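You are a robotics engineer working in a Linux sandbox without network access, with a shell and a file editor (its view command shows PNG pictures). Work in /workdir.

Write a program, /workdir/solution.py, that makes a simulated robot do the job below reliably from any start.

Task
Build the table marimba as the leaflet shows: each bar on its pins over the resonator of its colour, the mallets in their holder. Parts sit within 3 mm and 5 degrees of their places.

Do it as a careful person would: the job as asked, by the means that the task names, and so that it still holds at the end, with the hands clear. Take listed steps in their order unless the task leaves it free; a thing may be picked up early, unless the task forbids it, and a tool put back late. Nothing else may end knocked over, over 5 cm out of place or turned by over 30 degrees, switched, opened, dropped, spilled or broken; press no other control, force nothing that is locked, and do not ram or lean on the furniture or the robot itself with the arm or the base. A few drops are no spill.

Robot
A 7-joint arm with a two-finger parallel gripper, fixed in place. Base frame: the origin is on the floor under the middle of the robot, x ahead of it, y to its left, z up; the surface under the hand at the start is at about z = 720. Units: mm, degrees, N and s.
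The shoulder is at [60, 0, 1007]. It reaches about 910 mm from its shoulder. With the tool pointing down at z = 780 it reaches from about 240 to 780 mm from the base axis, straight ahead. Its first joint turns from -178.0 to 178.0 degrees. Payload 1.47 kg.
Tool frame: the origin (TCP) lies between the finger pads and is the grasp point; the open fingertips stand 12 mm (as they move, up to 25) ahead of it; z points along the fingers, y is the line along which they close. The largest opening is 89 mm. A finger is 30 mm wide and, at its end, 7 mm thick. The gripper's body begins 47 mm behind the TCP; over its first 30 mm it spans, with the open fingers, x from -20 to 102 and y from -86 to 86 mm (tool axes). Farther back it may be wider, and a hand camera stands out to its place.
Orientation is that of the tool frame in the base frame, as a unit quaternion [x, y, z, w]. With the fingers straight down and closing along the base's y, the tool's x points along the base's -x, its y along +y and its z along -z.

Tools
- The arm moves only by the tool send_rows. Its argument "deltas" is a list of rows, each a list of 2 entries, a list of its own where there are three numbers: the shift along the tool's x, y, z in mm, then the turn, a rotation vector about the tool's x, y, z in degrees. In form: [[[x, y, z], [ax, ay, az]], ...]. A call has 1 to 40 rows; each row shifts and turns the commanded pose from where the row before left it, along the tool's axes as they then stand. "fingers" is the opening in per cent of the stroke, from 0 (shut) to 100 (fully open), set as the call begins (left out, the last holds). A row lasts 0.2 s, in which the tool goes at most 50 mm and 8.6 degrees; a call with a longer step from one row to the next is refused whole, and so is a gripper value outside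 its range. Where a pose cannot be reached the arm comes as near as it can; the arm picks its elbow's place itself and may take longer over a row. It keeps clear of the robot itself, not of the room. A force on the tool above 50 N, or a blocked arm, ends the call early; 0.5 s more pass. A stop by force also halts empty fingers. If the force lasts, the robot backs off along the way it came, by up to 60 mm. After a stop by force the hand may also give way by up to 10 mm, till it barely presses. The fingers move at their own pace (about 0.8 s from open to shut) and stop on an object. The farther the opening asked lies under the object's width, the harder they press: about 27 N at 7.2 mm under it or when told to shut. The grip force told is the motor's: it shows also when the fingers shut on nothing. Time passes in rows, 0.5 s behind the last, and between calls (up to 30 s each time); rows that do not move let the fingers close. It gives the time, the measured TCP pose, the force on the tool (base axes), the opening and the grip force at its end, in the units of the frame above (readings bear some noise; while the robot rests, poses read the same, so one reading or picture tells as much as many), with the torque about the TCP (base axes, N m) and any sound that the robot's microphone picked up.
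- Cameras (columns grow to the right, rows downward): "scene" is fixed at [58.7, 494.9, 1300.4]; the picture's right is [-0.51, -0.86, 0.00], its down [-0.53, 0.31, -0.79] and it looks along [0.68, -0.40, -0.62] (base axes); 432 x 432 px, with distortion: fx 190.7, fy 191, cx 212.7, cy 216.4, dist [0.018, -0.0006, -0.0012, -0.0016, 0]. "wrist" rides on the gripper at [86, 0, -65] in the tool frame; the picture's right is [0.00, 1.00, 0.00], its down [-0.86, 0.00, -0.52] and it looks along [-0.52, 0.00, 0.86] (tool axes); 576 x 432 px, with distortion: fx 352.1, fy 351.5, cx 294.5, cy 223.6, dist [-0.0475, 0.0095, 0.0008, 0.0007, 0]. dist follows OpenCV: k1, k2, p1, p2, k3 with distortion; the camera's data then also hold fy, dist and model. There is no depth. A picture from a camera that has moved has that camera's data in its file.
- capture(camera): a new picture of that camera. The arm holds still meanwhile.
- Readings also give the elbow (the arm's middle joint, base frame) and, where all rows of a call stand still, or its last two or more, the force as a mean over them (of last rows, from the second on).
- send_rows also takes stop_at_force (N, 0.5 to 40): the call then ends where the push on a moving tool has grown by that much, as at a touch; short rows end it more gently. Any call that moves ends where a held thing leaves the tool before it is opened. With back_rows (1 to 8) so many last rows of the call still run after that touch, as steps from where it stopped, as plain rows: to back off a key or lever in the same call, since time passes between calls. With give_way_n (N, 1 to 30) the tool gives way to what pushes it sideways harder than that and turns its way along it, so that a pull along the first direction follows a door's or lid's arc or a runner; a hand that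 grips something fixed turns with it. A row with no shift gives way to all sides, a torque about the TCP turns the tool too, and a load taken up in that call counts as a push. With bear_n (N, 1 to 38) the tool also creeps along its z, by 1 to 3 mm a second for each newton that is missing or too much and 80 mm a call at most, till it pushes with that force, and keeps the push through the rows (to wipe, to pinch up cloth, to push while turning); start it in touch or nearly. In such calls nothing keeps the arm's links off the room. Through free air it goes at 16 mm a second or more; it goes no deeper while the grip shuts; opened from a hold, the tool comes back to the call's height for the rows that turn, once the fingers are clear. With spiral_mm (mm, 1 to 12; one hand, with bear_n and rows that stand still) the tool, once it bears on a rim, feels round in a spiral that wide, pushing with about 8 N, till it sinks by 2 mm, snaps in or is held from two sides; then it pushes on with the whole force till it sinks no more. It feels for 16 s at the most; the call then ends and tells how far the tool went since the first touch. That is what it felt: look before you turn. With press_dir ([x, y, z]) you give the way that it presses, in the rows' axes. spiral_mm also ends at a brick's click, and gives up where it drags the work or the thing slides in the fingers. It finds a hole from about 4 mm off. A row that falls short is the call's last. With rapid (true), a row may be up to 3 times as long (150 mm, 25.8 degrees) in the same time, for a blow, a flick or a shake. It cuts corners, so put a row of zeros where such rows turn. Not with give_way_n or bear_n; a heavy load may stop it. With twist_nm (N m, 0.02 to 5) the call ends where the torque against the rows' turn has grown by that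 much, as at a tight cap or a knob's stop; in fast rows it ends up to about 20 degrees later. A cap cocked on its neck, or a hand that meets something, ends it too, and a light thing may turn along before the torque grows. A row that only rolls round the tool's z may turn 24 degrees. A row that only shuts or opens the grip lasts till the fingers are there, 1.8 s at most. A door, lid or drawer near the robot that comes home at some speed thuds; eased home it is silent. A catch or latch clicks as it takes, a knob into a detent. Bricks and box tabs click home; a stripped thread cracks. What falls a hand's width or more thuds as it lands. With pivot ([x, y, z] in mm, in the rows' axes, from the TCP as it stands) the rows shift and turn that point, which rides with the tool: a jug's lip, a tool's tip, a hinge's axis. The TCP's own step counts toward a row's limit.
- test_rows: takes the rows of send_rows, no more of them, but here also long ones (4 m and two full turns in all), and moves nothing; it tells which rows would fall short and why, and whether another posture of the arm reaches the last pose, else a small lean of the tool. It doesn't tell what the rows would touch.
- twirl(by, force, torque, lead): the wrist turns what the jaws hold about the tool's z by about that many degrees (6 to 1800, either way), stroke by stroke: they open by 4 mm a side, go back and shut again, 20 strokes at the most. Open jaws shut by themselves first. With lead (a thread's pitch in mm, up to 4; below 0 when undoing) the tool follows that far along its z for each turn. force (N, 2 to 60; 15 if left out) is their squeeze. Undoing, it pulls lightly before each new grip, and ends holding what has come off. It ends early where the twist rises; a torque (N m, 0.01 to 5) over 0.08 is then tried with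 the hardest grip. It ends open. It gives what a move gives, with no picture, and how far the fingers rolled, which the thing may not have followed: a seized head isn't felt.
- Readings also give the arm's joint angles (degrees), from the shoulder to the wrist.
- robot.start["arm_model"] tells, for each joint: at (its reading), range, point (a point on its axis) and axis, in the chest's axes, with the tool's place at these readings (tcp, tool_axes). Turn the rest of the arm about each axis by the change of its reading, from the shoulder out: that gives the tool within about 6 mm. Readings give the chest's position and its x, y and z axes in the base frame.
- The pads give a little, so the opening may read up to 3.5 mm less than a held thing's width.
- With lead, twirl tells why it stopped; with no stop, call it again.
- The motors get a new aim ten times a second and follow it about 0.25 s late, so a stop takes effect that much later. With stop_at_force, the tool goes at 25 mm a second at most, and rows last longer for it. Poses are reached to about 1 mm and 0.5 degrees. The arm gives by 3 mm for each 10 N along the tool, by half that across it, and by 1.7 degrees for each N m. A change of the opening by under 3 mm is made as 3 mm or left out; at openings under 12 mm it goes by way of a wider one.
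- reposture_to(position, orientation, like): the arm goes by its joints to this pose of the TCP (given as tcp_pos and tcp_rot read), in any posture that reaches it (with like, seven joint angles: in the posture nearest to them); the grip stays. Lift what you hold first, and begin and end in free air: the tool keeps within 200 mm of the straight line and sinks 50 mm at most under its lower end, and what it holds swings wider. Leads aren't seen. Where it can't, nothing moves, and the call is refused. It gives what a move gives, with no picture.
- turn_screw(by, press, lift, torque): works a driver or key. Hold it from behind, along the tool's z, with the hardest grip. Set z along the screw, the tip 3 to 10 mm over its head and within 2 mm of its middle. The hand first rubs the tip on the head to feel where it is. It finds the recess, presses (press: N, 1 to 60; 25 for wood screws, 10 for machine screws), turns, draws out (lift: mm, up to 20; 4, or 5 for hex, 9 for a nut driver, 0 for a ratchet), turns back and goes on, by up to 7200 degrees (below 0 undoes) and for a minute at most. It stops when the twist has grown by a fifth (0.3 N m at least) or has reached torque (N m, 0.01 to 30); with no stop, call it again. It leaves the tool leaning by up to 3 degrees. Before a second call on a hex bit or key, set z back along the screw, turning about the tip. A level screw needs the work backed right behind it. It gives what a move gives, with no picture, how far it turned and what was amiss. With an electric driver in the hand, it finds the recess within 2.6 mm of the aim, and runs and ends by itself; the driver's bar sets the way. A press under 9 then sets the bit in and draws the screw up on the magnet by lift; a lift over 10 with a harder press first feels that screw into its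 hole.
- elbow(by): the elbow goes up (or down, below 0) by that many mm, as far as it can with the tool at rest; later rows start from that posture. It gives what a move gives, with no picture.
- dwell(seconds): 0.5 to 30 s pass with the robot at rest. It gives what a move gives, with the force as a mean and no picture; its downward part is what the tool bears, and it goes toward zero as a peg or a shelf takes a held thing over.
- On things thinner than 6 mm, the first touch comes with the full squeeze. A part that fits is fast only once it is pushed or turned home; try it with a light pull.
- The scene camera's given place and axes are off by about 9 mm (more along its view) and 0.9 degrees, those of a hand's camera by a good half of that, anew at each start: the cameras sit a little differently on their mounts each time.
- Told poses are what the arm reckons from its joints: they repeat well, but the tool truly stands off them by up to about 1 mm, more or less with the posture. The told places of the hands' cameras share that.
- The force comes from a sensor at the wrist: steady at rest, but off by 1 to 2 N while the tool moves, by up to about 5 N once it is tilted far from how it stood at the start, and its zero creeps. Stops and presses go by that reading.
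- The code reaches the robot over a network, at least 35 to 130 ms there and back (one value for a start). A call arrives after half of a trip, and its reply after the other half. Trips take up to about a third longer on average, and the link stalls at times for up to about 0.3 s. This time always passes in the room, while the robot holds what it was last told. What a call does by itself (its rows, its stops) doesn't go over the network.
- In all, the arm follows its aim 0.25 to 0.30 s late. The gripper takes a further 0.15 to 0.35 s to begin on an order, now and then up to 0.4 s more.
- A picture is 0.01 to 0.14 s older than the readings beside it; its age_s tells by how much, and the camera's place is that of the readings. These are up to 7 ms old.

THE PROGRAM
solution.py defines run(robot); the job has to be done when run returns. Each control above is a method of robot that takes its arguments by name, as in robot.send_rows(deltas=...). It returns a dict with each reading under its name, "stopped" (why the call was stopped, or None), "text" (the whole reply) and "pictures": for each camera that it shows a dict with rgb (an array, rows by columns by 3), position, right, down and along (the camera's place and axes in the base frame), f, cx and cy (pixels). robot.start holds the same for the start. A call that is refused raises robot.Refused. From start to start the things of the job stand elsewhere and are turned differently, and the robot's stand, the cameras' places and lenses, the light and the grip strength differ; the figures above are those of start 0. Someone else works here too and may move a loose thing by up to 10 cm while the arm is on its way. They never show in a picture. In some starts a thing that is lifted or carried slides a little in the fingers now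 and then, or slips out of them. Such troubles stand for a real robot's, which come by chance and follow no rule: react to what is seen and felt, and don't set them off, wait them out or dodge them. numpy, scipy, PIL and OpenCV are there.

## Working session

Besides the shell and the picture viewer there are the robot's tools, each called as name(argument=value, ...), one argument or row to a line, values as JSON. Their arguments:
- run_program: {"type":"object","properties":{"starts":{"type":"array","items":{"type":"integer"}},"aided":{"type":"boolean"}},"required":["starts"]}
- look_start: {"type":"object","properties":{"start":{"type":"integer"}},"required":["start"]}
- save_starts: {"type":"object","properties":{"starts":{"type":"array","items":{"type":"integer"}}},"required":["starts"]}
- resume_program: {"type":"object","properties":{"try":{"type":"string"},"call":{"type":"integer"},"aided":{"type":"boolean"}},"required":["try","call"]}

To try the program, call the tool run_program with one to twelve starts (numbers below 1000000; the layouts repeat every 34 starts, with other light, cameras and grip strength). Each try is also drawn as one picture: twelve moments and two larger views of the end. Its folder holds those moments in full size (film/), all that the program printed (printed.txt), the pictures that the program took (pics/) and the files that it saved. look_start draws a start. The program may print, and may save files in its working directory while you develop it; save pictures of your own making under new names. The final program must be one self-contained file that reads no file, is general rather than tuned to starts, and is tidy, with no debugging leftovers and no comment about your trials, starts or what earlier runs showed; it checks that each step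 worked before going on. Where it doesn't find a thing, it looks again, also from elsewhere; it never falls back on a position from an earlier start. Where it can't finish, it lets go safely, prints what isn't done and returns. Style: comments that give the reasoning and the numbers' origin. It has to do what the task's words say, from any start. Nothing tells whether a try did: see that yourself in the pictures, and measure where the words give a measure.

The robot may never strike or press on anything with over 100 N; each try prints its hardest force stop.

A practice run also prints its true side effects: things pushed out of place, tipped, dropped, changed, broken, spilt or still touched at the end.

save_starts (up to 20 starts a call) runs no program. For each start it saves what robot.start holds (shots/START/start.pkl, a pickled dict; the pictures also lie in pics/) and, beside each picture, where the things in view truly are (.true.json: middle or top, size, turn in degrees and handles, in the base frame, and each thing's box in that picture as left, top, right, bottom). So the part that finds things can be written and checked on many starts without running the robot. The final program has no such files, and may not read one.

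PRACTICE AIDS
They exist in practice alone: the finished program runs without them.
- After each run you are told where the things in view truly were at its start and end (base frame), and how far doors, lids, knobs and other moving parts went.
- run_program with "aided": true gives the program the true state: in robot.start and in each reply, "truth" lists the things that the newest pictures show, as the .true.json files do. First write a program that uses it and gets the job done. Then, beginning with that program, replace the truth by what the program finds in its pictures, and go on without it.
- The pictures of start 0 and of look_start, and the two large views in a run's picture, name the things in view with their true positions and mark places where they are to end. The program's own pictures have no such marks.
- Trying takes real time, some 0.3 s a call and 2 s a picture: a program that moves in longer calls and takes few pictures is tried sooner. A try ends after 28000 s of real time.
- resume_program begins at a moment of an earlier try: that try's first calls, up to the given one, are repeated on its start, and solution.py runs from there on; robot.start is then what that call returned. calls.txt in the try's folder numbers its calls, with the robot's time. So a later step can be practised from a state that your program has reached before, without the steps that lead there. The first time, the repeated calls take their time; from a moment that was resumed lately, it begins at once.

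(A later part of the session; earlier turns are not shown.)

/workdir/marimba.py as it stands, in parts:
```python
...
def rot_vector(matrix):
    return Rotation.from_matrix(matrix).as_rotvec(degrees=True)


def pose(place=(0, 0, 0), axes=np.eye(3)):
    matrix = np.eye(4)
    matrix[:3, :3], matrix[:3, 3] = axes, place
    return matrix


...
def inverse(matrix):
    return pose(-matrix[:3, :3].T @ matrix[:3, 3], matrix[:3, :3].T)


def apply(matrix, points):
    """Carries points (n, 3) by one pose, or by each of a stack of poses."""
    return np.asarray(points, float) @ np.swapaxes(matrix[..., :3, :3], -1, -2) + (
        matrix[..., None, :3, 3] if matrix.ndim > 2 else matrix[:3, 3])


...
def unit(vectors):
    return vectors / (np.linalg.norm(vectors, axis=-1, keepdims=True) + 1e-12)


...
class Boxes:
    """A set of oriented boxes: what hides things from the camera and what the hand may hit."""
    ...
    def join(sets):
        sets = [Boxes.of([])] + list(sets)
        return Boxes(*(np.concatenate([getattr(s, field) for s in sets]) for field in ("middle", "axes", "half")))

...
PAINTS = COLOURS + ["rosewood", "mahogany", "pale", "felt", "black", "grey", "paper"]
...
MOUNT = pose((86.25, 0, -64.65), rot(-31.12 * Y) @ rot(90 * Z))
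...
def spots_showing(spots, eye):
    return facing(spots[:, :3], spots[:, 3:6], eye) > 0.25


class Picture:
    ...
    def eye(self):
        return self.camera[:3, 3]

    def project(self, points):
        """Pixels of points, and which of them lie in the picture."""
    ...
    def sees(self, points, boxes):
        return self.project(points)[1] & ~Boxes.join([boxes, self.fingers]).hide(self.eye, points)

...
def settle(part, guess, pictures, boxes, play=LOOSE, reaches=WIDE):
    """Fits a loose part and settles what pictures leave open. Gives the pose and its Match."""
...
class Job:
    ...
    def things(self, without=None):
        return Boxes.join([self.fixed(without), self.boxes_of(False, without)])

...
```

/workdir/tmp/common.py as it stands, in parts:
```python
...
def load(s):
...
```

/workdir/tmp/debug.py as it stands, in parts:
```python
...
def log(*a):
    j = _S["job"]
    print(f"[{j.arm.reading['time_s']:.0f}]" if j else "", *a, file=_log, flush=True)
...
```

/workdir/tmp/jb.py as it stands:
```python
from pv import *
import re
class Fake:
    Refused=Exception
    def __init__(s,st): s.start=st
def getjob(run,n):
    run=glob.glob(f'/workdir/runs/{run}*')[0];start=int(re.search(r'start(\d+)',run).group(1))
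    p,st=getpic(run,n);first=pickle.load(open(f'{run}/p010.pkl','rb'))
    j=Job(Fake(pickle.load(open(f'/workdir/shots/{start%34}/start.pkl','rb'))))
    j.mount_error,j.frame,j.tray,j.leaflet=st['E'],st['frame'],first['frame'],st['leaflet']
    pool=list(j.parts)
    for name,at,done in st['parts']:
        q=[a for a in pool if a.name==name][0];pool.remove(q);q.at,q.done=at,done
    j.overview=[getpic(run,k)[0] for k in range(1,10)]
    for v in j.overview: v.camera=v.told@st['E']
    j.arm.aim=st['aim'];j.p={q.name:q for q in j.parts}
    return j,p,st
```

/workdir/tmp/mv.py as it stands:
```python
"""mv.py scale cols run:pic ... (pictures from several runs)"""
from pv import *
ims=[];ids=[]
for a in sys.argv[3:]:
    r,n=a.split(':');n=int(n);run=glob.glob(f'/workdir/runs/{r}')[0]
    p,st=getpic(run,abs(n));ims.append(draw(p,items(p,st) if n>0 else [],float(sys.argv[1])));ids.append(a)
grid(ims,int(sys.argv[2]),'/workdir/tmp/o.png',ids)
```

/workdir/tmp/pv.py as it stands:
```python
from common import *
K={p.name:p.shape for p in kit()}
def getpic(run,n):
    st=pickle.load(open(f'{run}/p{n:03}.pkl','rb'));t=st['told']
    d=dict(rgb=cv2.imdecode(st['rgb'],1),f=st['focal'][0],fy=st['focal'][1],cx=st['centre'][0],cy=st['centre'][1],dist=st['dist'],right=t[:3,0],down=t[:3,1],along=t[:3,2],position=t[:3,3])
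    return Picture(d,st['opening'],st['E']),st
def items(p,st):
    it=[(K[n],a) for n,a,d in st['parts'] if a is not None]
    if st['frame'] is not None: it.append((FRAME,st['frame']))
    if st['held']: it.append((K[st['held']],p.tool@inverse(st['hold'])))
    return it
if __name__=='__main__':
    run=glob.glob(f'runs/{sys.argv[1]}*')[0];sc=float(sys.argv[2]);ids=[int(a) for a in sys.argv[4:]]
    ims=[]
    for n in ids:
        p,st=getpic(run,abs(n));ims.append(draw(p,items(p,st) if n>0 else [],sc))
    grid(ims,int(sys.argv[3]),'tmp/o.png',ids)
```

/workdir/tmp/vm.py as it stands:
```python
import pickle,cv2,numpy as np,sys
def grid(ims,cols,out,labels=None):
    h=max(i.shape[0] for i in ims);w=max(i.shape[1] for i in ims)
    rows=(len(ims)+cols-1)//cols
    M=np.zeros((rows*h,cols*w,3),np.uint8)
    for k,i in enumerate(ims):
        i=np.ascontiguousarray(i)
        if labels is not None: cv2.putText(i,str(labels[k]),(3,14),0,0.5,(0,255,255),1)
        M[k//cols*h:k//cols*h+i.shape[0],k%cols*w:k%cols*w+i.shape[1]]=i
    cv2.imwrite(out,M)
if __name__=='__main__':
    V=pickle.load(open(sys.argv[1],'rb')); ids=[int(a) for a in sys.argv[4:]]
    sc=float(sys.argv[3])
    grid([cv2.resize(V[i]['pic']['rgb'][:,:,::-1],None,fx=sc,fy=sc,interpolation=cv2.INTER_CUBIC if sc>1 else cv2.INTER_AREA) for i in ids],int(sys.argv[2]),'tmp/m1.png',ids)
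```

```bash
cd /workdir && export OMP_NUM_THREADS=1 OPENBLAS_NUM_THREADS=1 && cat > tmp/t22.py <<'EOF'
from common import *
for s in sorted(int(a) for a in os.listdir('/workdir/shots')):
    S=pickle.load(open(f'/workdir/shots/{s}/start.pkl','rb'));d=S['pictures']['wrist']
    tool=pose(S['tcp_pos'],Rotation.from_quat(S['tcp_rot']).as_matrix())
    told=pose(d['position'],Rotation.from_matrix(np.c_[d['right'],d['down'],d['along']]).as_matrix())
    m=inverse(MOUNT)@inverse(tool)@told
    print(s,m[:3,3].round(1),rot_vector(m[:3,:3]).round(1),round(d['f']),d['rgb'].shape[:2],end=' | ' if s%2==0 else '\n')
EOF
sed -i '1i import os' tmp/t22.py; python tmp/t22.py; grep -n "MOUNT\|\.tool\b" src/*.py | grep -v "arm.tool\|self.tool"
```

```text
0 [-0.   0.6  0.3] [-0.1  0.1  0.1] 352 (432, 576) | 1 [0.6 0.3 0.5] [-0.1  0.   0. ] 352 (432, 576)
2 [ 0.7 -0.2 -0.1] [0.1 0.  0.1] 352 (432, 576) | 3 [-0.4 -0.7 -0.3] [-0.  0. -0.] 352 (432, 576)
4 [ 0.6 -0.4 -0.2] [-0. -0.  0.] 352 (432, 576) | 5 [-0.8 -0.6  0.1] [-0.1 -0.   0. ] 352 (432, 576)
6 [0.2 0.3 0.3] [-0.1  0.  -0. ] 352 (432, 576) | 7 [-0.1 -0.6 -0.2] [-0.  -0.   0.1] 352 (432, 576)
8 [-0.4 -0.2  0.2] [-0. -0. -0.] 352 (432, 576) | 9 [0.7 0.5 0. ] [-0.1  0.  -0.1] 352 (432, 576)
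10 [0.3 0.2 0.1] [-0.   0.1  0.1] 352 (432, 576) | 11 [-0.4  0.3  0.6] [-0.   0.1  0.1] 352 (432, 576)
12 [0.5 0.3 0. ] [ 0.1  0.1 -0. ] 352 (432, 576) | 13 [0.5 0.5 0.1] [-0.  0.  0.] 352 (432, 576)
14 [0.1 0.3 0.4] [ 0.   0.1 -0.1] 352 (432, 576) | 15 [ 0.7 -0.5 -0.2] [ 0.  -0.1  0.1] 352 (432, 576)
16 [-0.3 -0.4 -0.2] [ 0.   0.  -0.1] 352 (432, 576) | 17 [-0.6 -0.5 -0.2] [ 0.   0.  -0.1] 352 (432, 576)
18 [-0.2 -0.8 -0.3] [-0.1  0.1  0.1] 352 (432, 576) | 19 [-0.2  0.2  0.5] [-0.  -0.2 -0. ] 352 (432, 576)
20 [0.2 0.4 0.3] [ 0.  -0.   0.1] 352 (432, 576) | 21 [-0.6 -0.1 -0.2] [-0.1  0.  -0. ] 352 (432, 576)
22 [-0.3  0.7  7.6] [-0.1  0.  -0.1] 352 (432, 576) | 23 [0.  0.5 0.2] [-0.  -0.   0.1] 352 (432, 576)
24 [0.7 0.4 0.3] [ 0.   0.  -0.1] 352 (432, 576) | 25 [ 0.2 -0.1 -0.2] [0.  0.1 0.1] 352 (432, 576)
26 [ 0.2 -0.9 -0.3] [-0.1  0.   0. ] 352 (432, 576) | 27 [0.3 0.4 0.2] [-0.1  0.  -0. ] 352 (432, 576)
28 [-0.4  0.3  0.2] [-0. -0. -0.] 352 (432, 576) | 29 [-0.4  0.3  0.4] [-0.  -0.1 -0.1] 352 (432, 576)
30 [0.3 0.8 0.4] [ 0.1 -0.  -0.1] 352 (432, 576) | 31 [-0.5  0.1 -0.1] [ 0.  -0.1  0. ] 352 (432, 576)
32 [-0.5 -0.8 -0.2] [ 0.1  0.  -0.1] 352 (432, 576) | 33 [-0.5  0.4 -0. ] [-0.   0.   0.1] 352 (432, 576)
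src/c_seeing.py:4:MOUNT = pose((86.25, 0, -64.65), rot(-31.12 * Y) @ rot(90 * Z))
src/f_grips.py:162:            cost = plan.cost + 3 * self.fixed.hide(apply(raised(tool, rise), MOUNT[:3, 3]), watch).any()
src/g_job.py:16:    return pose(eye, np.c_[right, np.cross(along, right), along]) @ inverse(MOUNT)
src/g_job.py:363:        guess, things, axes = picture.tool @ inverse(self.plan.hold), self.things(), picture.tool[:3, :3]
src/g_job.py:377:            pad = picture.tool @ pose(18 * Z)
src/g_job.py:384:            self.plan = self.plan._replace(hold=inverse(at) @ picture.tool)
```

```bash
cd /workdir && export OMP_NUM_THREADS=1 OPENBLAS_NUM_THREADS=1 && cat > tmp/t22.py <<'EOF'
from common import *
import re
for run in sorted(glob.glob('/workdir/runs/019*')):
    s=int(re.search(r'start(\d+)',run).group(1))
    S=pickle.load(open(f'/workdir/shots/{s}/start.pkl','rb'));d=S['pictures']['wrist']
    tool=pose(S['tcp_pos'],Rotation.from_quat(S['tcp_rot']).as_matrix())
    told=pose(d['position'],Rotation.from_matrix(np.c_[d['right'],d['down'],d['along']]).as_matrix())
    m=inverse(tool)@told@inverse(MOUNT)
    A=[];B=[]
    for f in sorted(glob.glob(run+'/p*.pkl')):
        st=pickle.load(open(f,'rb'));t=st['told']@inverse(MOUNT);a=st['aim']
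        r=unit(a[:3,3]*(1,1,0))
        A.append(np.c_[a[:3,:3],r,np.cross(Z,r)]);B.append(t[:3,3]-a[:3,3])
    x=np.linalg.lstsq(np.vstack(A),np.concatenate(B),rcond=None)[0]
    print(s,'start',m[:3,3].round(1),'fit tool',x[:3].round(2),'radial,tang',x[3:].round(2),'res',(np.concatenate(B)-np.vstack(A)@x).std().round(2))
EOF
python tmp/t22.py; cat start0/pics/000_wrist.json
```

```text
10 start [-0.3  0.3 -0.1] fit tool [-0.02 -0.05  0.03] radial,tang [0.49 0.66] res 0.49
12 start [-0.2  0.7 -0. ] fit tool [ 0.07  0.08 -0.17] radial,tang [0.05 0.55] res 0.42
13 start [-0.5  0.5 -0.2] fit tool [-0.04  0.01  0.01] radial,tang [0.57 0.17] res 0.51
14 start [-0.4  0.3  0.2] fit tool [0.02 0.08 0.  ] radial,tang [ 0.53 -0.02] res 0.38
18 start [ 0.7 -0.2  0. ] fit tool [ 0.01 -0.11 -0.01] radial,tang [-0.41 -0.55] res 0.43
19 start [-0.5 -0.5  0.3] fit tool [ 0.06 -0.08 -0.01] radial,tang [ 0.51 -0.35] res 0.43
2 start [0.3 0.6 0.1] fit tool [ 0.05 -0.12 -0.06] radial,tang [-0.13  0.47] res 0.42
22 start [-4.6 -0.2  6. ] fit tool [-3.8   0.12  6.46] radial,tang [ 0.59 -0.44] res 0.49
4 start [0.4 0.6 0. ] fit tool [ 0.08 -0.   -0.03] radial,tang [-0.32  0.52] res 0.39
6 start [-0.5  0.2 -0. ] fit tool [ 0.34 -0.02  0.17] radial,tang [0.79 0.21] res 0.41
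7 start [ 0.6 -0.2  0.1] fit tool [ 0.08 -0.14 -0.01] radial,tang [-0.43 -0.44] res 0.4
9 start [-0.6  0.8 -0.4] fit tool [ 0.06 -0.05  0.02] radial,tang [0.35 0.57] res 0.41
{"position": [304.3, 127.3, 1161.2], "right": [0.0002, 1.0, 0.002], "down": [0.8551, -0.0012, 0.5185], "along": [0.5185, 0.0017, -0.8551], "f": 352.1, "cx": 294.5, "cy": 223.6, "fy": 351.5, "dist": [-0.0475, 0.0095, 0.0008, 0.0007, 0], "model": "radial", "age_s": 0.085}
```

```bash
cd /workdir && export OMP_NUM_THREADS=1 OPENBLAS_NUM_THREADS=1 && cat > tmp/t23.py <<'EOF'
import glob,re,numpy as np
np.set_printoptions(precision=2,suppress=True)
def vec(l,key): 
    i=l.index(key); i=l.index('[',i); return np.array(l[i+1:l.index(']',i)].split(),float)
for run in sorted(glob.glob('/workdir/runs/019*')):
    L=open(run+'/log.txt').read().splitlines()
    low=np.array([vec(l,'lowered')[:3] for l in L if 'lowered' in l])
    lag=np.array([vec(L[i-1],'lag')[:3] for i,l in enumerate(L) if 'held: change' in l and 'lag' in L[i-1]])
    sit=np.array([vec(l,' n ')[:3] for l in L if re.search(r'sits \w+ bar 3',l)] or [[9,9,9]])
    print(run[18:],'reading-aim',np.median(low,0),'cam-aim',np.median(lag,0),lag.std(0),'bars',np.median(sit,0),sum('PRESS' in l for l in L),sum('RUBBED' in l for l in L))
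EOF
python tmp/t23.py; head -12 runs/019_start18/calls.txt
```

```text
start10 reading-aim [ 0.31 -0.33  0.56] cam-aim [0.67 0.63 0.06] [0.29 0.29 0.44] bars [0.42 1.06 0.02] 0 0
start12 reading-aim [ 0.57 -0.05  0.55] cam-aim [0.36 0.51 0.16] [0.38 0.27 0.51] bars [ 0.18  1.22 -0.01] 0 0
start13 reading-aim [0.23 0.   0.56] cam-aim [0.59 0.13 0.01] [0.13 0.3  0.37] bars [9. 9. 9.] 0 1
start14 reading-aim [0.24 0.07 0.94] cam-aim [ 0.61  0.08 -0.43] [0.32 0.18 0.14] bars [9. 9. 9.] 0 0
start18 reading-aim [ 0.57 -0.16  0.15] cam-aim [-0.34 -0.38  0.15] [0.32 0.33 0.41] bars [-0.18 -0.23  0.07] 0 0
start19 reading-aim [0.31 0.23 0.45] cam-aim [ 0.55 -0.41  0.05] [0.37 0.51 0.47] bars [ 0.33 -0.23  0.05] 0 0
start2 reading-aim [ 0.43 -0.19  0.35] cam-aim [-0.18  0.72 -0.09] [0.32 0.4  0.48] bars [0.12 1.08 0.02] 0 0
start22 reading-aim [0.04 0.01 6.83] cam-aim [ 0.7  -4.93 -5.7 ] [0.92 3.89 1.21] bars [9. 9. 9.] 8 28
start4 reading-aim [ 0.79 -0.22  0.32] cam-aim [-0.32  0.42  0.12] [0.36 0.35 0.44] bars [0.2  0.79 0.09] 0 0
start6 reading-aim [0.14 0.05 1.34] cam-aim [ 1.07 -0.55 -0.26] [0.28 0.56 0.58] bars [9. 9. 9.] 1 0
start7 reading-aim [0.62 0.04 0.29] cam-aim [-0.53 -0.44 -0.18] [0.34 0.46 0.44] bars [-0.03 -0.23 -0.01] 0 1
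start9 reading-aim [ 0.28 -0.07  0.13] cam-aim [0.43 0.56 0.  ] [0.32 0.37 0.46] bars [0.61 1.03 0.01] 0 0
1 3.8 s reposture_to
2 3.9 s capture
3 6.6 s reposture_to
4 6.7 s capture
5 9.6 s reposture_to
6 9.7 s capture
7 11.1 s reposture_to
8 11.2 s capture
9 14.0 s reposture_to
10 14.1 s capture
11 17.8 s reposture_to
12 17.9 s capture
```

```bash
cd /workdir && export OMP_NUM_THREADS=1 OPENBLAS_NUM_THREADS=1 && cat > tmp/t24.py <<'EOF'
from common import *
import re
res=collections.defaultdict(list)
for run in sorted(glob.glob('/workdir/runs/019*')+glob.glob('/workdir/runs/014*')):
    D=[]
    for f in sorted(glob.glob(run+'/p*.pkl')):
        st=pickle.load(open(f,'rb'));t=st['told']@inverse(MOUNT);a=st['aim']
        D.append((a,t[:3,3]-a[:3,3],st['held'] is not None))
    def rad(a):
        r=unit(a[:3,3]*(1,1,0));return np.c_[r,np.cross(Z,r)]
    for k in range(10,len(D)):
        a,d,held=D[k]
        if '22' not in run: res['old',held].append(d-0.5*rad(a)[:,0])
        for name,f,sc in (('base',lambda a:np.eye(3)[:,:2],1e9),('rad',rad,1e9),('base200',lambda a:np.eye(3)[:,:2],200),('rad200',rad,200),('rad400',rad,400)):
            w=np.repeat([1/(1+(np.linalg.norm(b[:3,3]-a[:3,3])/sc)**2) for b,_,_ in D[:k]],3)**0.5
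            A=np.vstack([np.c_[b[:3,:3],f(b)] for b,_,_ in D[:k]]);B=np.concatenate([e for _,e,_ in D[:k]])
            x=np.linalg.lstsq(A*w[:,None],B*w,rcond=None)[0]
            res[name,held].append(d-np.c_[a[:3,:3],f(a)]@x)
for k in sorted(res): print(k,np.sqrt((np.array(res[k])**2).mean(0)).round(2),np.mean(res[k],0).round(2),len(res[k]))
EOF
python tmp/t24.py
```

```text
('base', False) [0.38 0.42 0.58] [-0.01 -0.01 -0.01] 993
('base', True) [0.33 0.41 0.47] [ 0.02 -0.01  0.05] 345
('base200', False) [0.38 0.42 0.58] [-0.01 -0.01 -0.01] 993
('base200', True) [0.33 0.42 0.47] [ 0.03 -0.    0.06] 345
('old', False) [0.73 0.63 0.55] [-0.38  0.17 -0.  ] 933
('old', True) [0.75 0.6  0.47] [-0.47  0.14  0.02] 261
('rad', False) [0.41 0.46 0.58] [ 0.    0.01 -0.  ] 993
('rad', True) [0.35 0.43 0.47] [0.04 0.02 0.06] 345
('rad200', False) [0.4  0.43 0.58] [-0.01  0.   -0.  ] 993
('rad200', True) [0.34 0.43 0.47] [0.04 0.01 0.06] 345
('rad400', False) [0.4  0.44 0.58] [-0.    0.01 -0.  ] 993
('rad400', True) [0.34 0.43 0.47] [0.04 0.02 0.06] 345
```

```bash
cd /workdir && export OMP_NUM_THREADS=1 OPENBLAS_NUM_THREADS=1 && for s in 13 7; do grep -B12 "approach the .* not where" runs/019_start$s/log.txt | head -13 | sed 's/  */ /g' | cut -c1-60; done; sed -n '/^\[219\] GREEN/,/^\[240\]/p' runs/019_start6/log.txt | cut -c1-40;  grep -B6 "approach a move" runs/019_start13/log.txt runs/019_start22/log.txt | sed 's/  */ /g' | cut -c1-150
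```

```text
[106] YELLOW RESONATOR [590. 370. 818.] cost 1.8 w32/46 tilt
[113] pic 19 lag [-0. -0.04 -3.97 -0.09 0.28 0.03] q [35. 38
[117] pic 20 lag [ 1.3 0.39 0.26 -0.02 -0.06 -0.08] q [ 41. 
[122] pic 21 lag [ 1. -0.41 -0.14 0.03 0.15 -0.16] q [ 38. -
[122] located; missing []
[122] YELLOW RESONATOR [591. 370. 818.] cost 1.8 w32/46 tilt
[130] pic 22 lag [ 0.73 0.32 1.72 0.13 -0.01 -0.05] q [35. 3
[133] pic 23 lag [ 0.52 0.1 -0.63 -0.05 0.07 -0.08] q [ 41. 
[138] pic 24 lag [ 1.17 0.04 0.24 0.18 -0.08 -0.2 ] q [ 38. 
[138] located; missing []
[138] YELLOW RESONATOR [590. 370. 818.] cost 1.8 w32/46 tilt
[145] pic 25 lag [ 0.31 0.39 -0.86 0.06 0.33 0.16] q [35. 39
[145] ! approach the yellow resonator is not where it seemed
[216] GREEN RESONATOR [ 614. -305. 811.] cost 1.7 w32/46 til
[222] pic 31 lag [-0.82 -0.51 0.16 -0.16 -0.05 -0.22] q [-28
[226] pic 32 lag [-0.1 0.11 0.24 0.17 -0.02 0.12] q [-22. -3
[231] pic 33 lag [-0.07 -0.87 0.04 0.14 -0.15 -0.19] q [ -21
[231] located; missing []
[231] GREEN RESONATOR [ 614. -305. 811.] cost 1.7 w32/46 til
[238] pic 34 lag [-0.43 -0.4 0.1 -0.04 -0.1 0.05] q [-28. 35
[242] pic 35 lag [-0.47 -0.48 0.44 -0.18 0.04 0.1 ] q [-22. 
[247] pic 36 lag [-0.52 0.19 0.12 0.01 0.17 -0.01] q [ -21. 
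[247] located; missing []
[247] GREEN RESONATOR [ 614. -305. 811.] cost 1.7 w32/46 til
[253] pic 37 lag [-0.26 0.02 0.81 0.18 -0.08 -0.04] q [-28. 
[253] ! approach the green resonator is not where it seemed 
[219] GREEN RESONATOR [ 568. -433.  811.
[227]   pic 29 lag [ 1.15  0.45 -0.27  0
[227]   located; missing ['yellow resona
[234]   pic 30 lag [ 0.79  0.17 -0.07  0
[238]   pic 31 lag [ 0.36 -0.13  0.35  0
[238]   located; missing ['yellow resona
[238] GREEN RESONATOR [ 567. -432.  811.
[248]   pic 32 lag [ 1.16  0.16  0.14  0
[248]   located; missing ['yellow resona
[254]   pic 33 lag [ 0.94 -0.18  0.05  0
[260]   pic 34 lag [ 1.15  0.52 -0.14 -0
[260]   located; missing ['yellow resona
[260] GREEN RESONATOR [ 567. -432.  811.
[270]   pic 35 lag [ 0.61  0.47 -0.55  0
[270]   located; missing ['yellow resona
[276]   pic 36 lag [ 0.67  0.16  0.38  0
[282]   pic 37 lag [ 1.43  0.27 -0.63  0
[282]   located; missing ['yellow resona
[282] GREEN RESONATOR [ 567. -432.  811.
[292]   pic 38 lag [ 0.81  0.2  -0.17  0
[292]   located; missing ['yellow resona
[298]   pic 39 lag [ 0.93 -0.52  0.13  0
[304]   pic 40 lag [ 1.4   0.54 -0.55  0
[304]   located; missing ['yellow resona
[304] GREEN RESONATOR [ 568. -432.  809.
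[314]   pic 41 lag [ 0.93  0.25  0.18  0
[314]   located; missing ['yellow resona
[314]   approach: moved [-0.46 -0.73  0.
[322]   took: width 32.1 27.9 F [0.0, 0.
[329]   pic 42 lag [ 1.08 -0.74 -0.71  0
[329]   held: change [ 0.15  0.28  0.34 
[336]   lowered [ 0.12 -0.43  5.27  0.02
[339]   PRESS {'give_way_n': 2} [474.6 -
[342]   pic 43 lag [ 0.8  -0.14 -2.13  0
[342]   sits green resonator 1 edges 0.9
[344]   pic 44 lag [ 0.86 -0.56  0.77  0
[349]   pic 45 lag [ 1.01  0.69 -0.02 -0
[349]   located; missing ['yellow resona
[349]   ! prepare the hand finds no room
[349]   ! approach the hand finds no roo
[355]   pic 46 lag [ 0.89  0.65 -0.01  0
[358]   pic 47 lag [ 0.93  0.52  0.31 -0
[363]   pic 48 lag [ 1.14 -0.66 -0.43  0
[363]   sits red resonator 3 edges 0.94 
[363]   sits orange resonator 3 edges 0.
[363]   sits green resonator 3 edges 0.9
[363]   sits teal resonator 3 edges 0.97
[363]   sits blue resonator 3 edges 0.94
[366]   pic 49 lag [ 1.65 -0.36 -0.19  0
[371]   pic 50 lag [ 0.89  0.34 -0.48  0
[371]   located; missing ['purple resona
[371]   ! prepare the hand finds no room
[371]   ! approach the hand finds no roo
[379]   pic 51 lag [ 0.61 -0.52 -0.02  0
[379]   swing False None [ -29.  -45.   
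[382]   swing False None [ -29.  -45.   
[382]   swing False None [ -29.  -45.   
[384]   swing False None [ -29.  -45.   
[384]   swing False None [-31. -44.   0.
[385]   swing False None [-31. -44.   0.
[385]   ! travel there is no free way
[387]   pic 52 lag [ 0.64  0.55  0.07 -0
[387]   located; missing ['yellow resona
[387]   ! prepare the hand finds no room
[387]   ! approach the hand finds no roo
[394]   pic 53 lag [ 0.9   0.3  -0.32  0
[397]   pic 54 lag [ 0.56  0.53  0.04 -0
[402]   pic 55 lag [ 1.04  0.11 -0.25 -0
[402]   sits red resonator 3 edges 0.92 
[402]   sits orange resonator 3 edges 0.
[402]   sits green resonator 3 edges 0.9
[402]   sits teal resonator 3 edges 0.97
[402]   sits blue resonator 3 edges 0.95
[405]   pic 56 lag [0.84 0.82 0.37 0.07 
[410]   pic 57 lag [ 0.59  0.51 -0.4  -0
[410]   located; missing ['purple resona
[410]   ! prepare the hand finds no room
[410]   ! approach the hand finds no roo
[418]   pic 58 lag [ 0.49 -0.49  0.35 -0
[418]   swing False None [ -29.  -45.   
[420]   swing False None [ -29.  -45.   
[420]   swing False None [ -29.  -45.   
[422]   swing False None [ -29.  -45.   
[422]   swing False None [-31. -44.   0.
[424]   swing False None [-31. -44.   0.
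[424]   ! travel there is no free way
[426]   pic 59 lag [ 0.78  0.49 -0.54  0
[426]   located; missing ['yellow resona
[426]   ! prepare the hand finds no room
[426]   ! approach the hand finds no roo
[432]   pic 60 lag [ 1.19  0.42  0.01 -0
[436]   pic 61 lag [ 0.56  0.19  0.19  0
[440]   pic 62 lag [ 1.07 -0.33 -0.29 -0
[440]   sits red resonator 3 edges 0.89 
[440]   sits orange resonator 3 edges 0.
[440]   sits green resonator 3 edges 0.9
[440]   sits teal resonator 3 edges 0.97
[440]   sits blue resonator 3 edges 0.96
[442] cpu 92 pictures 62
runs/019_start13/log.txt-[280] held: change [-0.84 0.4 -0.06 0.03 -0.22 -0.17] edges 0.95 paint 0.97 n 75
runs/019_start13/log.txt-[286] lowered [ 0.01 0.6 -0.25 -0.23 -0.09 0.02] F [-0.8, -0.8, 4.3] T [-0.26, 0.13, -0.05]
runs/019_start13/log.txt-[289] pic 40 lag [ 0.54 0.61 0.49 -0.22 -0.13 0.02] q [ 44. 56. 2. 56. -2. 68. 127.]
runs/019_start13/log.txt-[289] located; missing ['yellow resonator']
runs/019_start13/log.txt-[289] RED RESONATOR [556. 446. 737.] cost 6.8 w32/46 tilt 38/50 drop 0 final True hold [-14.59 0. 15.38]
runs/019_start13/log.txt-[298] ! travel a move was cut short
runs/019_start13/log.txt:[298] ! approach a move was cut short
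--
runs/019_start22/log.txt-[295] held: change [-0.01 0.03 -0.01 -0.02 -0.01 -0.02] edges 0.77 paint 1.00 n 78
runs/019_start22/log.txt-[301] lowered [ 0.92 0.13 6.46 -0.05 0.05 0.24] F [-0.4, -0.4, 0.5] T [-0.02, 0.02, -0.01]
runs/019_start22/log.txt-[304] pic 46 lag [ 1.61 -3.89 -6.89 -0.1 0.02 0.26] q [ 44. 59. 3. 51. -3. 70. -52.]
runs/019_start22/log.txt-[304] located; missing ['yellow resonator']
runs/019_start22/log.txt-[304] RED RESONATOR [567. 441. 736.] cost 7.3 w32/46 tilt 38/50 drop 10 final True hold [-16.79 0. 8.09]
runs/019_start22/log.txt-[309] ! travel a move was cut short
runs/019_start22/log.txt:[309] ! approach a move was cut short
```

```bash
cd /workdir && export OMP_NUM_THREADS=1 OPENBLAS_NUM_THREADS=1 && python tmp/mv.py 1 3 019_start13:22 019_start7:31 019_start6:29 019_start22:14 019_start22:11 019_start7:34; cat > tmp/t25.py <<'EOF'
from jb import *
for run,n,name in (('019_start13',22,'yellow resonator'),('019_start7',31,'green resonator'),('019_start6',29,'green resonator'),('019_start22',14,'yellow resonator')):
    j,p,st=getjob(run,n);q=j.p[name];b=j.things(q)
    at,m=settle(q,q.at,[p],b,(5,5,.3,.7,.7,6))
    pts=apply(at,q.shape.spots[:,:3]);ok=spots_showing(q.shape.spots,apply(inverse(at),p.eye))&p.sees(pts,Boxes.join([b,q.shape.boxes.at(at)]))
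    px=np.rint(p.project(pts[ok])[0]).astype(int);hsv=cv2.cvtColor(p.rgb/255,cv2.COLOR_RGB2HSV)[px[:,1],px[:,0]]
    print(run,f'edges {m.edges:.2f} paint {m.paint:.2f} n {m.count}')
    for k in set(q.shape.spots[ok,6]): print('  ',PAINTS[int(k)],hsv[q.shape.spots[ok,6]==k][::2].round(2).tolist().__repr__()[:0],np.percentile(hsv[q.shape.spots[ok,6]==k],(10,50,90),axis=0).T.round(2).tolist())
EOF
python tmp/t25.py
```

```text
019_start13 edges 0.94 paint 0.07 n 79
   pale  [[25.37, 26.21, 26.64], [0.76, 0.79, 0.8], [0.33, 0.36, 0.37]]
   yellow  [[32.73, 50.47, 51.43], [0.42, 0.47, 0.85], [0.59, 1.0, 1.0]]
019_start7 edges 0.96 paint 0.02 n 87
   pale  [[25.93, 26.45, 27.22], [0.83, 0.84, 0.86], [0.48, 0.5, 0.51]]
   green  [[76.15, 101.71, 104.63], [0.44, 0.49, 0.8], [0.25, 0.71, 0.76]]
019_start6 edges 0.94 paint 0.14 n 84
   pale  [[27.64, 28.22, 30.26], [0.69, 0.71, 0.73], [0.59, 0.63, 0.65]]
   green  [[84.0, 87.54, 91.71], [0.26, 0.28, 0.75], [0.35, 0.86, 0.87]]
019_start22 edges 0.95 paint 0.10 n 76
   pale  [[26.37, 26.58, 26.77], [0.78, 0.79, 0.8], [0.33, 0.35, 0.37]]
   yellow  [[32.54, 51.74, 55.78], [0.45, 0.5, 0.85], [0.56, 1.0, 1.0]]
```

View /workdir/tmp/o.png

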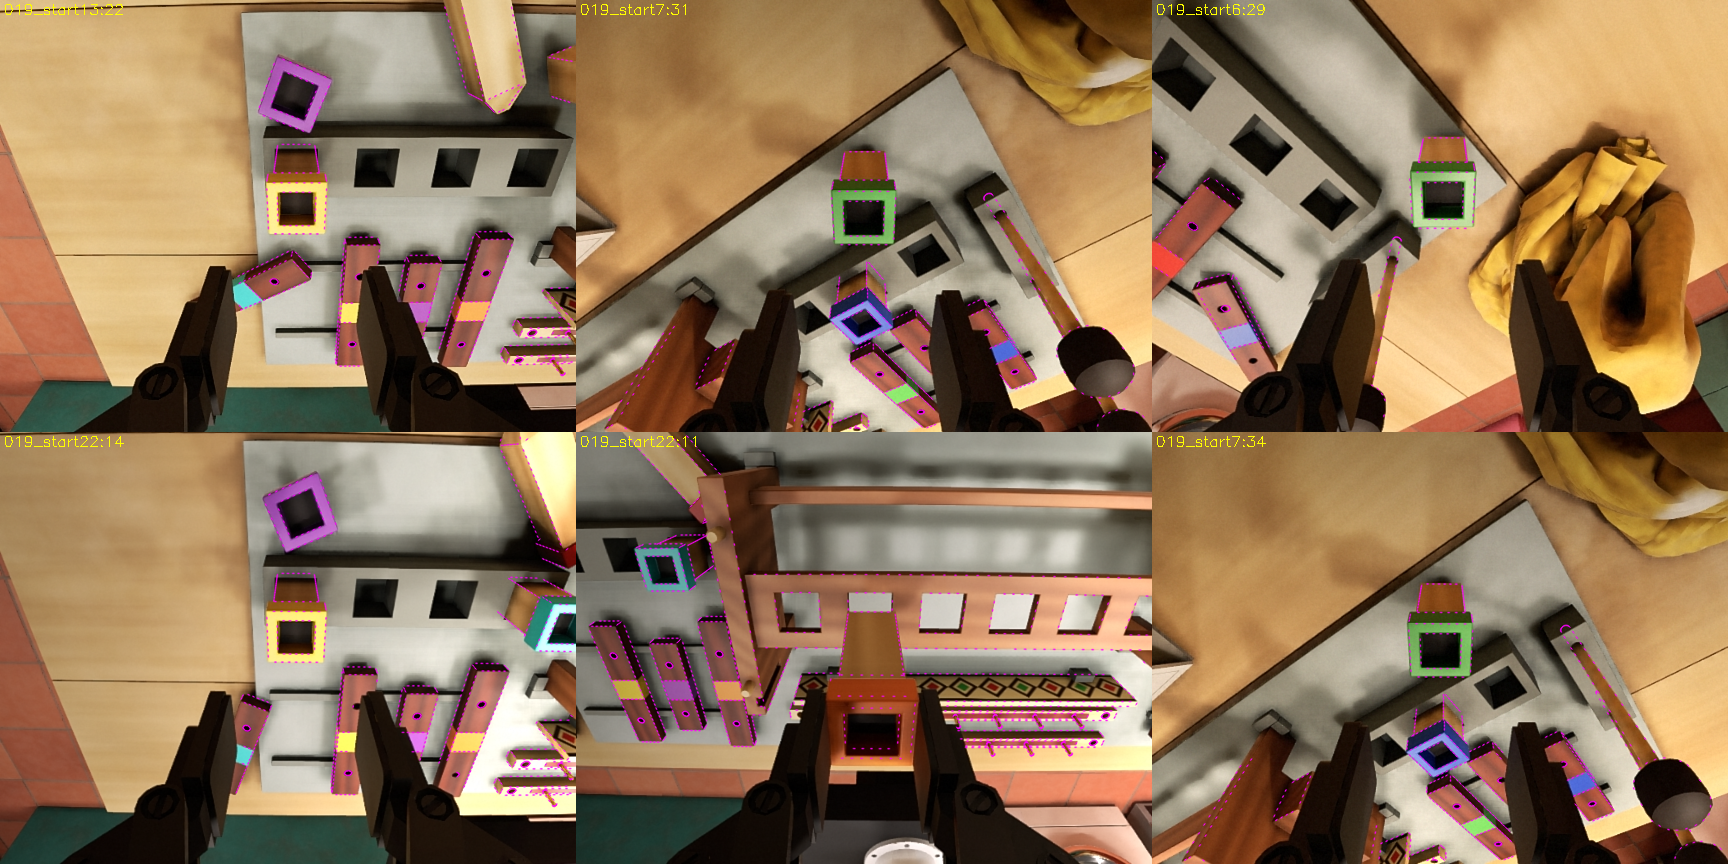

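```bash
cd /workdir && export OMP_NUM_THREADS=1 OPENBLAS_NUM_THREADS=1 && awk '$2>287 && $2<300' runs/019_start13/calls.txt; sed -n '/^\[348\] RED/,+3p' runs/019_start13/log.txt | sed 's/  */ /g'| cut -c1-150;  sed -n '/^\[427\] RAIL/,/^\[528\]/p' runs/019_start13/log.txt | sed 's/  */ /g' | cut -c1-150; python tmp/mv.py 1 3 019_start13:67 019_start13:68 019_start13:71 019_start13:72 019_start13:73 019_start13:75
```

```text
164 287.5 s send_rows
165 289.3 s send_rows
166 289.3 s capture
167 291.2 s send_rows
168 296.3 s reposture_to
169 297.6 s send_rows
170 299.0 s send_rows
171 299.8 s send_rows
[348] RED RESONATOR [556. 446. 737.] cost 6.8 w32/46 tilt 38/50 drop 0 final True hold [-14.59 0. 15.38]
[355] pic 49 lag [ 0.64 0.13 0.08 -0.11 -0.24 -0.08] q [ 24. 37. 6. 98. 50. 43. -108.]
[355] approach: moved [ 0.18 -0.22 0. -0. -0. -0. ]
[362] took: width 32.0 20.8 F [-0.1, 0.3, -0.5]
[427] RAIL [366. -40. 736.] cost 2.8 w14/28 tilt 10/10 drop 0 final True hold [-11.55 0. 25.2 ]
[432] pic 61 lag [ 0.48 -0.11 1.18 0.26 0.22 -0.04] q [-17. -15. 0. 156. 14. 43. 62.]
[432] approach: moved [-0.6 -0. 0. 0. -0. -0.03]
[439] took: width 12.1 1.5 F [-0.3, 0.2, 0.0]
[439] stop: stopped in row 1: the held thing left the tool; the commanded pose is now the measured one F [-0.3, 0.3, 0.0] T [-0.05, -0.04, -0.01] w 0.
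[439] ! travel the rail slipped out of the fingers
[439] ! line_up the rail slipped out of the fingers
[439] ! put the rail slipped out of the fingers
[439] RAIL [407. -40. 736.] cost 2.2 w14/28 tilt 10/10 drop 0 final True hold [-4.22 0. 23.95]
[443] pic 62 lag [ 0.68 0.54 -0.11 -0.25 0.04 -0.06] q [-15. -8. 2. 149. 15. 41. 65.]
[443] located; missing []
[443] approach: moved [ 0.28 -0.1 0. 0. -0. -0.04]
[450] took: width 14.0 21.2 F [-0.1, 0.1, -0.4]
[456] pic 63 lag [ 0.39 0.13 -0.24 0.23 -0.16 -0.17] q [ 0. 20. -0. 102. -11. 59. -80.]
[456] held: change [ 0.23 0.63 0.32 -0.01 0.07 0.02] edges 0.96 paint 0.20 n 153
[459] start_in 0 [0. 0. 0. 0. 0. 0.] W [-0.1 0.2 0. -0.02 0.02 0.04]
[461] lowered [ 0.63 -0.11 0.03 0.02 -0.17 -0.19] F [-0.3, 0.2, 0.8] T [-0.18, 0.0, -0.02]
[464] pic 64 lag [ 0.16 0.05 -0.4 0.1 -0.16 -0.19] q [ 0. 17. 0. 98. -11. 66. -81.]
[464] sits rail 1 edges 0.98 n 211 [ 0.52 0.6 -0. -0. 0.01 -0.19]
[465] pic 65 lag [ 0.28 0.25 -0.18 0.1 -0.08 0.07] q [ 14. -23. -0. 137. -11. 40. -42.]
[468] pic 66 lag [ 1.09 0.34 0.03 0.04 0.16 -0.29] q [ -16. -3. -4. 111. 24. 76. -163.]
[473] pic 67 lag [ 0.55 -0.42 0.52 -0.11 -0.2 0.09] q [-31. -14. 2. 124. 20. 48. 22.]
[473] sits rail 3 edges 0.99 n 873 [ 0.22 0.65 0.01 0.06 -0.03 -0.16]
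[473] RAIL [366. -84. 736.] cost 2.2 w14/28 tilt 10/10 drop 0 final True hold [ 4.22 0. 23.95]
[478] pic 68 lag [0.43 0.25 0.28 0.05 0.19 0. ] q [-23. -12. -0. 154. 13. 43. 57.]
[478] approach: moved [-0.49 -0.04 0. -0. -0. -0.05]
[485] took: width 14.0 20.4 F [-0.1, 0.3, -0.3]
[489] pic 69 lag [ 0.32 0.45 0.01 0.14 -0.12 0. ] q [-16. 7. 8. 119. 11. 56. 72.]
[489] held: change [ 0.02 0.03 0.17 -0.1 -0.02 -0.07] edges 0.95 paint 0.20 n 157
[494] RUBBED 2 [-1.5 -0.09 0. 0. 0. 0. ] W [-0.1 -0.2 0.9 0.13 -0.04 -0.05]
[496] lowered [-0.17 0.56 -3.71 0.65 0.11 0.1 ] F [0.3, -0.2, 1.3] T [0.22, 0.03, -0.04]
[498] pic 70 lag [ 0.33 0.67 -0.09 0.15 -0.2 0.02] q [-16. 4. 7. 116. 11. 63. 73.]
[498] NOT SITTING rail 1 edges 0.50 n 210 [ 0.01 0.03 0. -0. 0. -0. ]
[502] pic 71 lag [ 0.34 1.07 -0.64 -0.21 0.13 -0.26] q [ 12. -23. 1. 136. -11. 40. -42.]
[506] pic 72 lag [ 0.68 -0.02 -0.53 -0.02 -0.01 0.06] q [ -16. -3. -3. 112. 24. 76. -163.]
[510] pic 73 lag [ 0.15 0.48 0.26 0.21 -0.25 0.19] q [-32. -14. 2. 124. 20. 48. 22.]
[510] NOT SITTING rail 3 edges 0.50 n 661 [-0.08 0.18 0. -0. -0. 0.02]
[510] ! put the rail did not stay in its place
[513] pic 74 lag [ 0.33 0.89 -0.49 -0.04 -0.17 0.21] q [ 13. -23. 0. 137. -11. 40. -43.]
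[516] pic 75 lag [ 0.33 0.58 -0.61 -0.04 -0.26 0.07] q [ -14. -3. -5. 112. 24. 75. -163.]
[520] pic 76 lag [ 0.43 0.32 -0.16 0.2 -0.2 0.08] q [-30. -14. 1. 124. 20. 48. 22.]
[520] sits rail 3 edges 0.98 n 872 [ 0.32 0.69 0.02 0.03 -0.04 -0.14]
[523] pic 77 lag [ 0.23 0.96 -0.32 -0.12 -0.01 0.05] q [ 2. -22. 1. 135. -26. 56. 97.]
[528] pic 78 lag [ 0.18 0.85 -0.59 0.19 0. -0.08] q [-10. -22. -2. 134. 26. 56. -98.]
```

View /workdir/tmp/o.png

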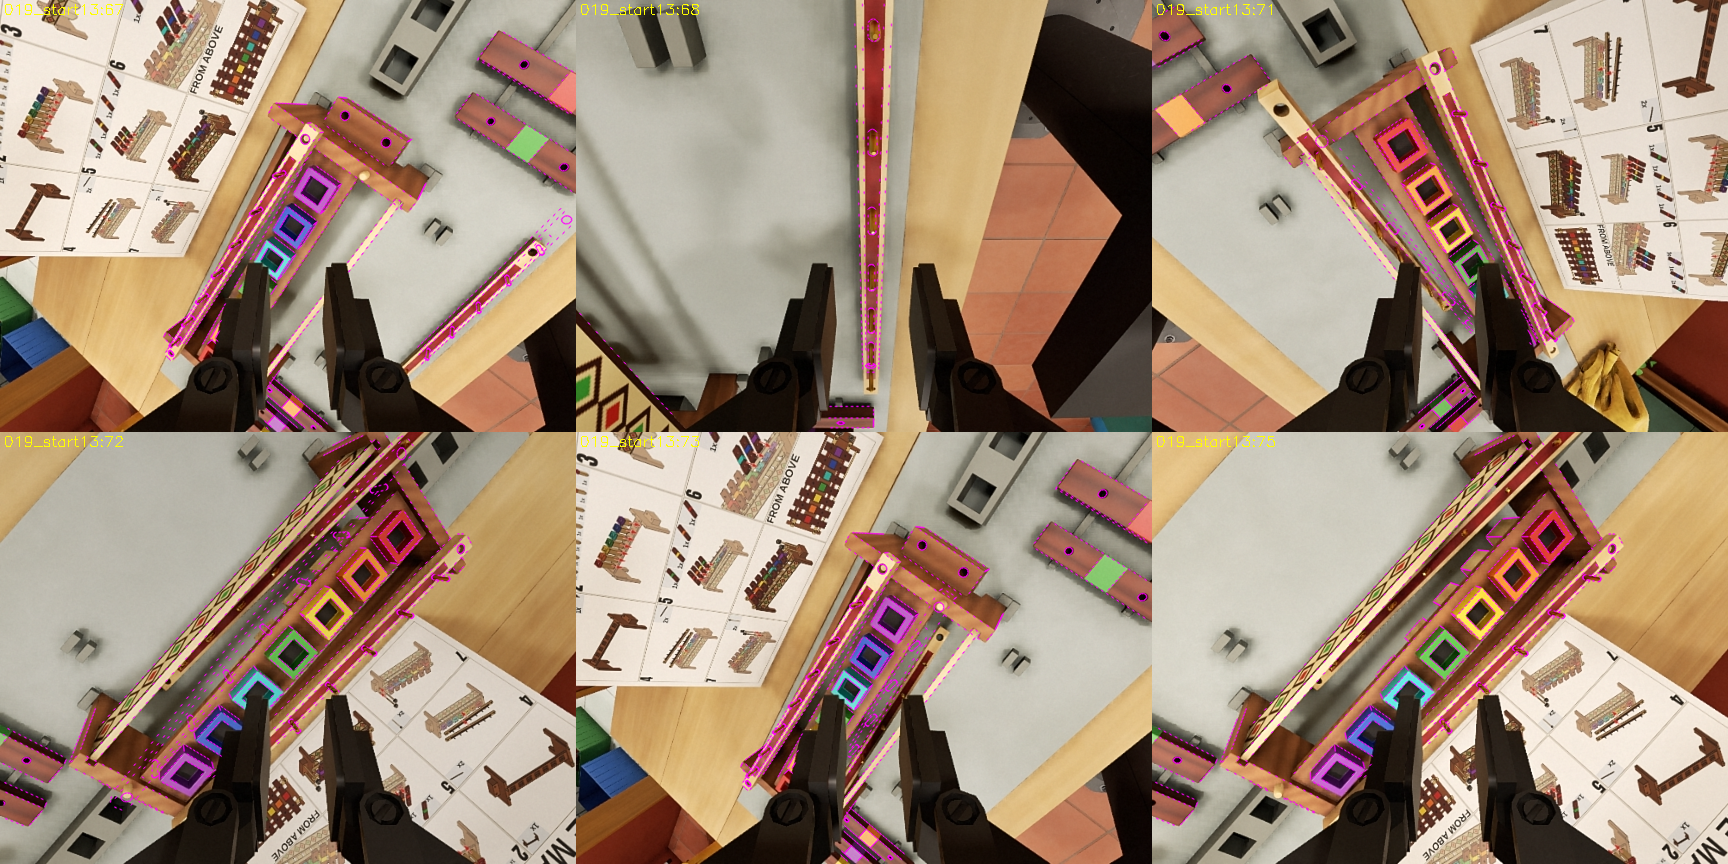

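```bash
cd /workdir && export OMP_NUM_THREADS=1 OPENBLAS_NUM_THREADS=1 && grep -h "sits mallet\|SITTING mallet" runs/019*/log.txt | sed 's/  */ /g' | awk '{print}' | cut -c1-100; sed -n '/^\[598\] MALLET/,/^\[641\].*NOT/p' runs/019_start10/log.txt | grep -v "sits.*bar" | sed 's/  */ /g' | cut -c1-120; cat > tmp/t23.py <<'EOF'
import glob,re,numpy as np,collections
np.set_printoptions(precision=2,suppress=True)
def vec(l,key): 
    i=l.index(key); i=l.index('[',i); return np.array(l[i+1:l.index(']',i)].split(),float)
D=collections.defaultdict(list)
for run in sorted(glob.glob('/workdir/runs/019*')+glob.glob('/workdir/runs/014*')):
    if '22' in run[-2:]: continue
    for l in open(run+'/log.txt'):
        if ' cost ' in l: k=l.split(' [')[0].split()[-1]; ok='drop 0 final True' in l
        if 'lowered' in l and ok: D[k].append(vec(l,'lowered')[2])
for k,v in D.items(): print(k,len(v),np.sort(v)[:6],np.median(v),np.sort(v)[-6:])
EOF
python tmp/t23.py
```

```text
[598] sits mallet 1 edges 0.87 n 42 [ 4.81 2.97 -0.12 -2.07 1.69 0.06]
[631] sits mallet 1 edges 0.80 n 36 [ 0.06 5.12 -0.11 -2.03 0.14 -0.01]
[641] sits mallet 3 edges 0.89 n 41 [ 5.81 2.53 -0.16 -1.15 2.84 -0.01]
[641] NOT SITTING mallet 3 edges 0.83 n 38 [ 0.06 5.12 -0.11 -2.03 0.14 -0.01]
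[722] sits mallet 3 edges 0.91 n 41 [ 5.86 2.4 -0.16 -1.17 2.83 -0.03]
[743] sits mallet 3 edges 0.89 n 41 [ 6.14 2.59 -0.16 -1.16 2.83 -0.06]
[826] sits mallet 3 edges 0.91 n 41 [ 5.87 2.46 -0.16 -1.17 2.86 -0.05]
[631] sits mallet 1 edges 0.89 n 41 [ 2.84 2.31 -0.06 -0.96 1.08 0.1 ]
[662] sits mallet 1 edges 0.90 n 36 [-1.2 -3.75 -0.07 1.46 -0.48 -0.02]
[673] sits mallet 3 edges 0.91 n 61 [ 3.54 2.09 -0.1 -0.88 1.35 -0.1 ]
[673] sits mallet 3 edges 0.90 n 45 [-0.18 -3.61 -0.06 1.4 0.24 0.17]
[691] sits mallet 1 edges 0.88 n 38 [ 3.25 -0.1 -0.02 -0.07 1.15 0.06]
[724] sits mallet 1 edges 0.89 n 40 [-2.63 2.41 -0.05 -0.97 -0.48 0.01]
[734] sits mallet 3 edges 0.88 n 39 [ 3.69 -0.78 -0.07 -0.07 1.74 -0.03]
[734] sits mallet 3 edges 0.92 n 44 [-2.06 2.64 -0.06 -0.74 -0.83 -0.06]
[779] sits mallet 1 edges 0.86 n 40 [ 3.2 2.44 -0.06 -1.01 1.21 -0.01]
[814] sits mallet 1 edges 0.90 n 38 [-3.11 2.52 -0.05 -1.04 -0.64 0.09]
[824] sits mallet 3 edges 0.90 n 38 [ 4.24 2.2 -0.13 -1.13 2.3 0.13]
[824] sits mallet 3 edges 0.91 n 41 [-2.21 3.22 -0.1 -1.02 -0.86 0.04]
[755] sits mallet 1 edges 0.89 n 41 [ 3.67 4.76 -0.12 -2.22 1.33 0.1 ]
[789] sits mallet 1 edges 0.91 n 41 [-4.39 3.57 -0.12 -1.37 -1.55 0.06]
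[801] sits mallet 3 edges 0.91 n 52 [ 4.17 3.95 -0.2 -2.02 1.94 0.23]
[801] sits mallet 3 edges 0.90 n 46 [-3.38 3.78 -0.12 -1.61 -1.4 0.02]
[665] sits mallet 1 edges 0.89 n 41 [ 2.84 2.78 -0.06 -1.2 1.04 0.01]
[699] sits mallet 1 edges 0.91 n 40 [-3.55 4.62 -0.11 -1.93 -1.13 0.05]
[709] sits mallet 3 edges 0.88 n 54 [ 3.7 2.63 -0.12 -1.39 1.84 -0.1 ]
[709] sits mallet 3 edges 0.92 n 47 [-2.75 4.96 -0.09 -1.57 -1.27 -0.34]
[867] sits mallet 1 edges 0.89 n 40 [ 3.59 -0.22 -0.05 -0.42 1.44 -0.13]
[900] sits mallet 1 edges 0.91 n 41 [-2.13 -2.87 -0.06 1.1 -0.7 -0.07]
[911] sits mallet 3 edges 0.93 n 55 [ 3.87 -0.72 -0.05 -0.11 1.59 0.17]
[911] sits mallet 3 edges 0.92 n 44 [-1.41 -3.01 -0.16 1.44 -0.62 0.02]
[706] sits mallet 1 edges 0.91 n 40 [ 4.24 4. -0.12 -1.84 1.53 0.08]
[738] sits mallet 1 edges 0.90 n 38 [-2.05 4.26 -0.11 -1.37 -0.97 0.03]
[748] sits mallet 3 edges 0.86 n 38 [ 5.43 3.68 -0.16 -1.73 2.49 -0.05]
[748] sits mallet 3 edges 0.91 n 42 [-1.46 4.45 -0.11 -1.87 -0.38 0.01]
[598] MALLET [ 590. -465. 876.] cost 2.0 w24/38 tilt 10/10 drop 0 final True hold [ 0. 1.96 11.11]
[604] pic 79 lag [ 0.72 1.96 -1. 0.22 0.1 0.17] q [-37. 43. -2. 57. -6. 73. 51.]
[604] approach: moved [ 0.55 0.29 -0. -0. 0. -2.37]
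[611] took: width 23.3 28.3 F [-0.6, -0.3, -0.4]
[618] pic 80 lag [ 0.83 0.36 0.8 0.11 0.06 -0.12] q [-34. 7. 7. 110. 5. 55. -29.]
[618] held: change [ 0.32 0.05 -0. -0.07 0.21 0.03] edges 0.91 paint 0.85 n 49
[623] lowered [ 1.17 -0.61 0.36 -0.21 -0.12 -0.08] F [-1.0, -1.3, -0.2] T [-0.02, -0.24, 0.03]
[631] pic 81 lag [ 0.7 0.52 0.29 0.02 -0.06 -0.01] q [-33. 5. 6. 107. 5. 59. -29.]
[631] sits mallet 1 edges 0.80 n 36 [ 0.06 5.12 -0.11 -2.03 0.14 -0.01]
[633] pic 82 lag [ 0.3 1.07 -0.07 0.07 -0.13 -0.1 ] q [ 13. -23. 0. 137. -11. 40. -42.]
[636] pic 83 lag [ 0.94 0.3 -0.75 -0.02 -0.14 -0.05] q [ -13. -3. -6. 112. 24. 75. -163.]
[641] pic 84 lag [ 0.85 0.23 -0.46 0.06 -0.02 0.15] q [-29. -14. -0. 124. 19. 48. 22.]
[641] sits mallet 3 edges 0.89 n 41 [ 5.81 2.53 -0.16 -1.15 2.84 -0.01]
[641] NOT SITTING mallet 3 edges 0.83 n 38 [ 0.06 5.12 -0.11 -2.03 0.14 -0.01]
RESONATOR 89 [0.35 0.37 0.4  0.43 0.48 0.5 ] 0.91 [1.41 1.72 1.79 3.06 4.53 5.27]
PANEL 12 [-2.45 -0.62 -0.16 -0.08  0.    0.02] 0.03 [0.04 0.1  0.13 0.13 0.34 0.37]
RAIL 24 [-3.71 -0.32 -0.15 -0.12 -0.06 -0.03] 0.1 [0.31 0.32 0.33 0.42 0.65 0.82]
BAR 76 [-0.34 -0.31 -0.28 -0.26 -0.2  -0.16] 0.165 [0.62 0.64 0.66 0.68 0.86 1.02]
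MALLET 25 [-3.43 -3.32 -3.31 -2.45 -0.38 -0.29] 0.08 [ 2.57 27.41 29.88 29.93 31.98 32.12]
```

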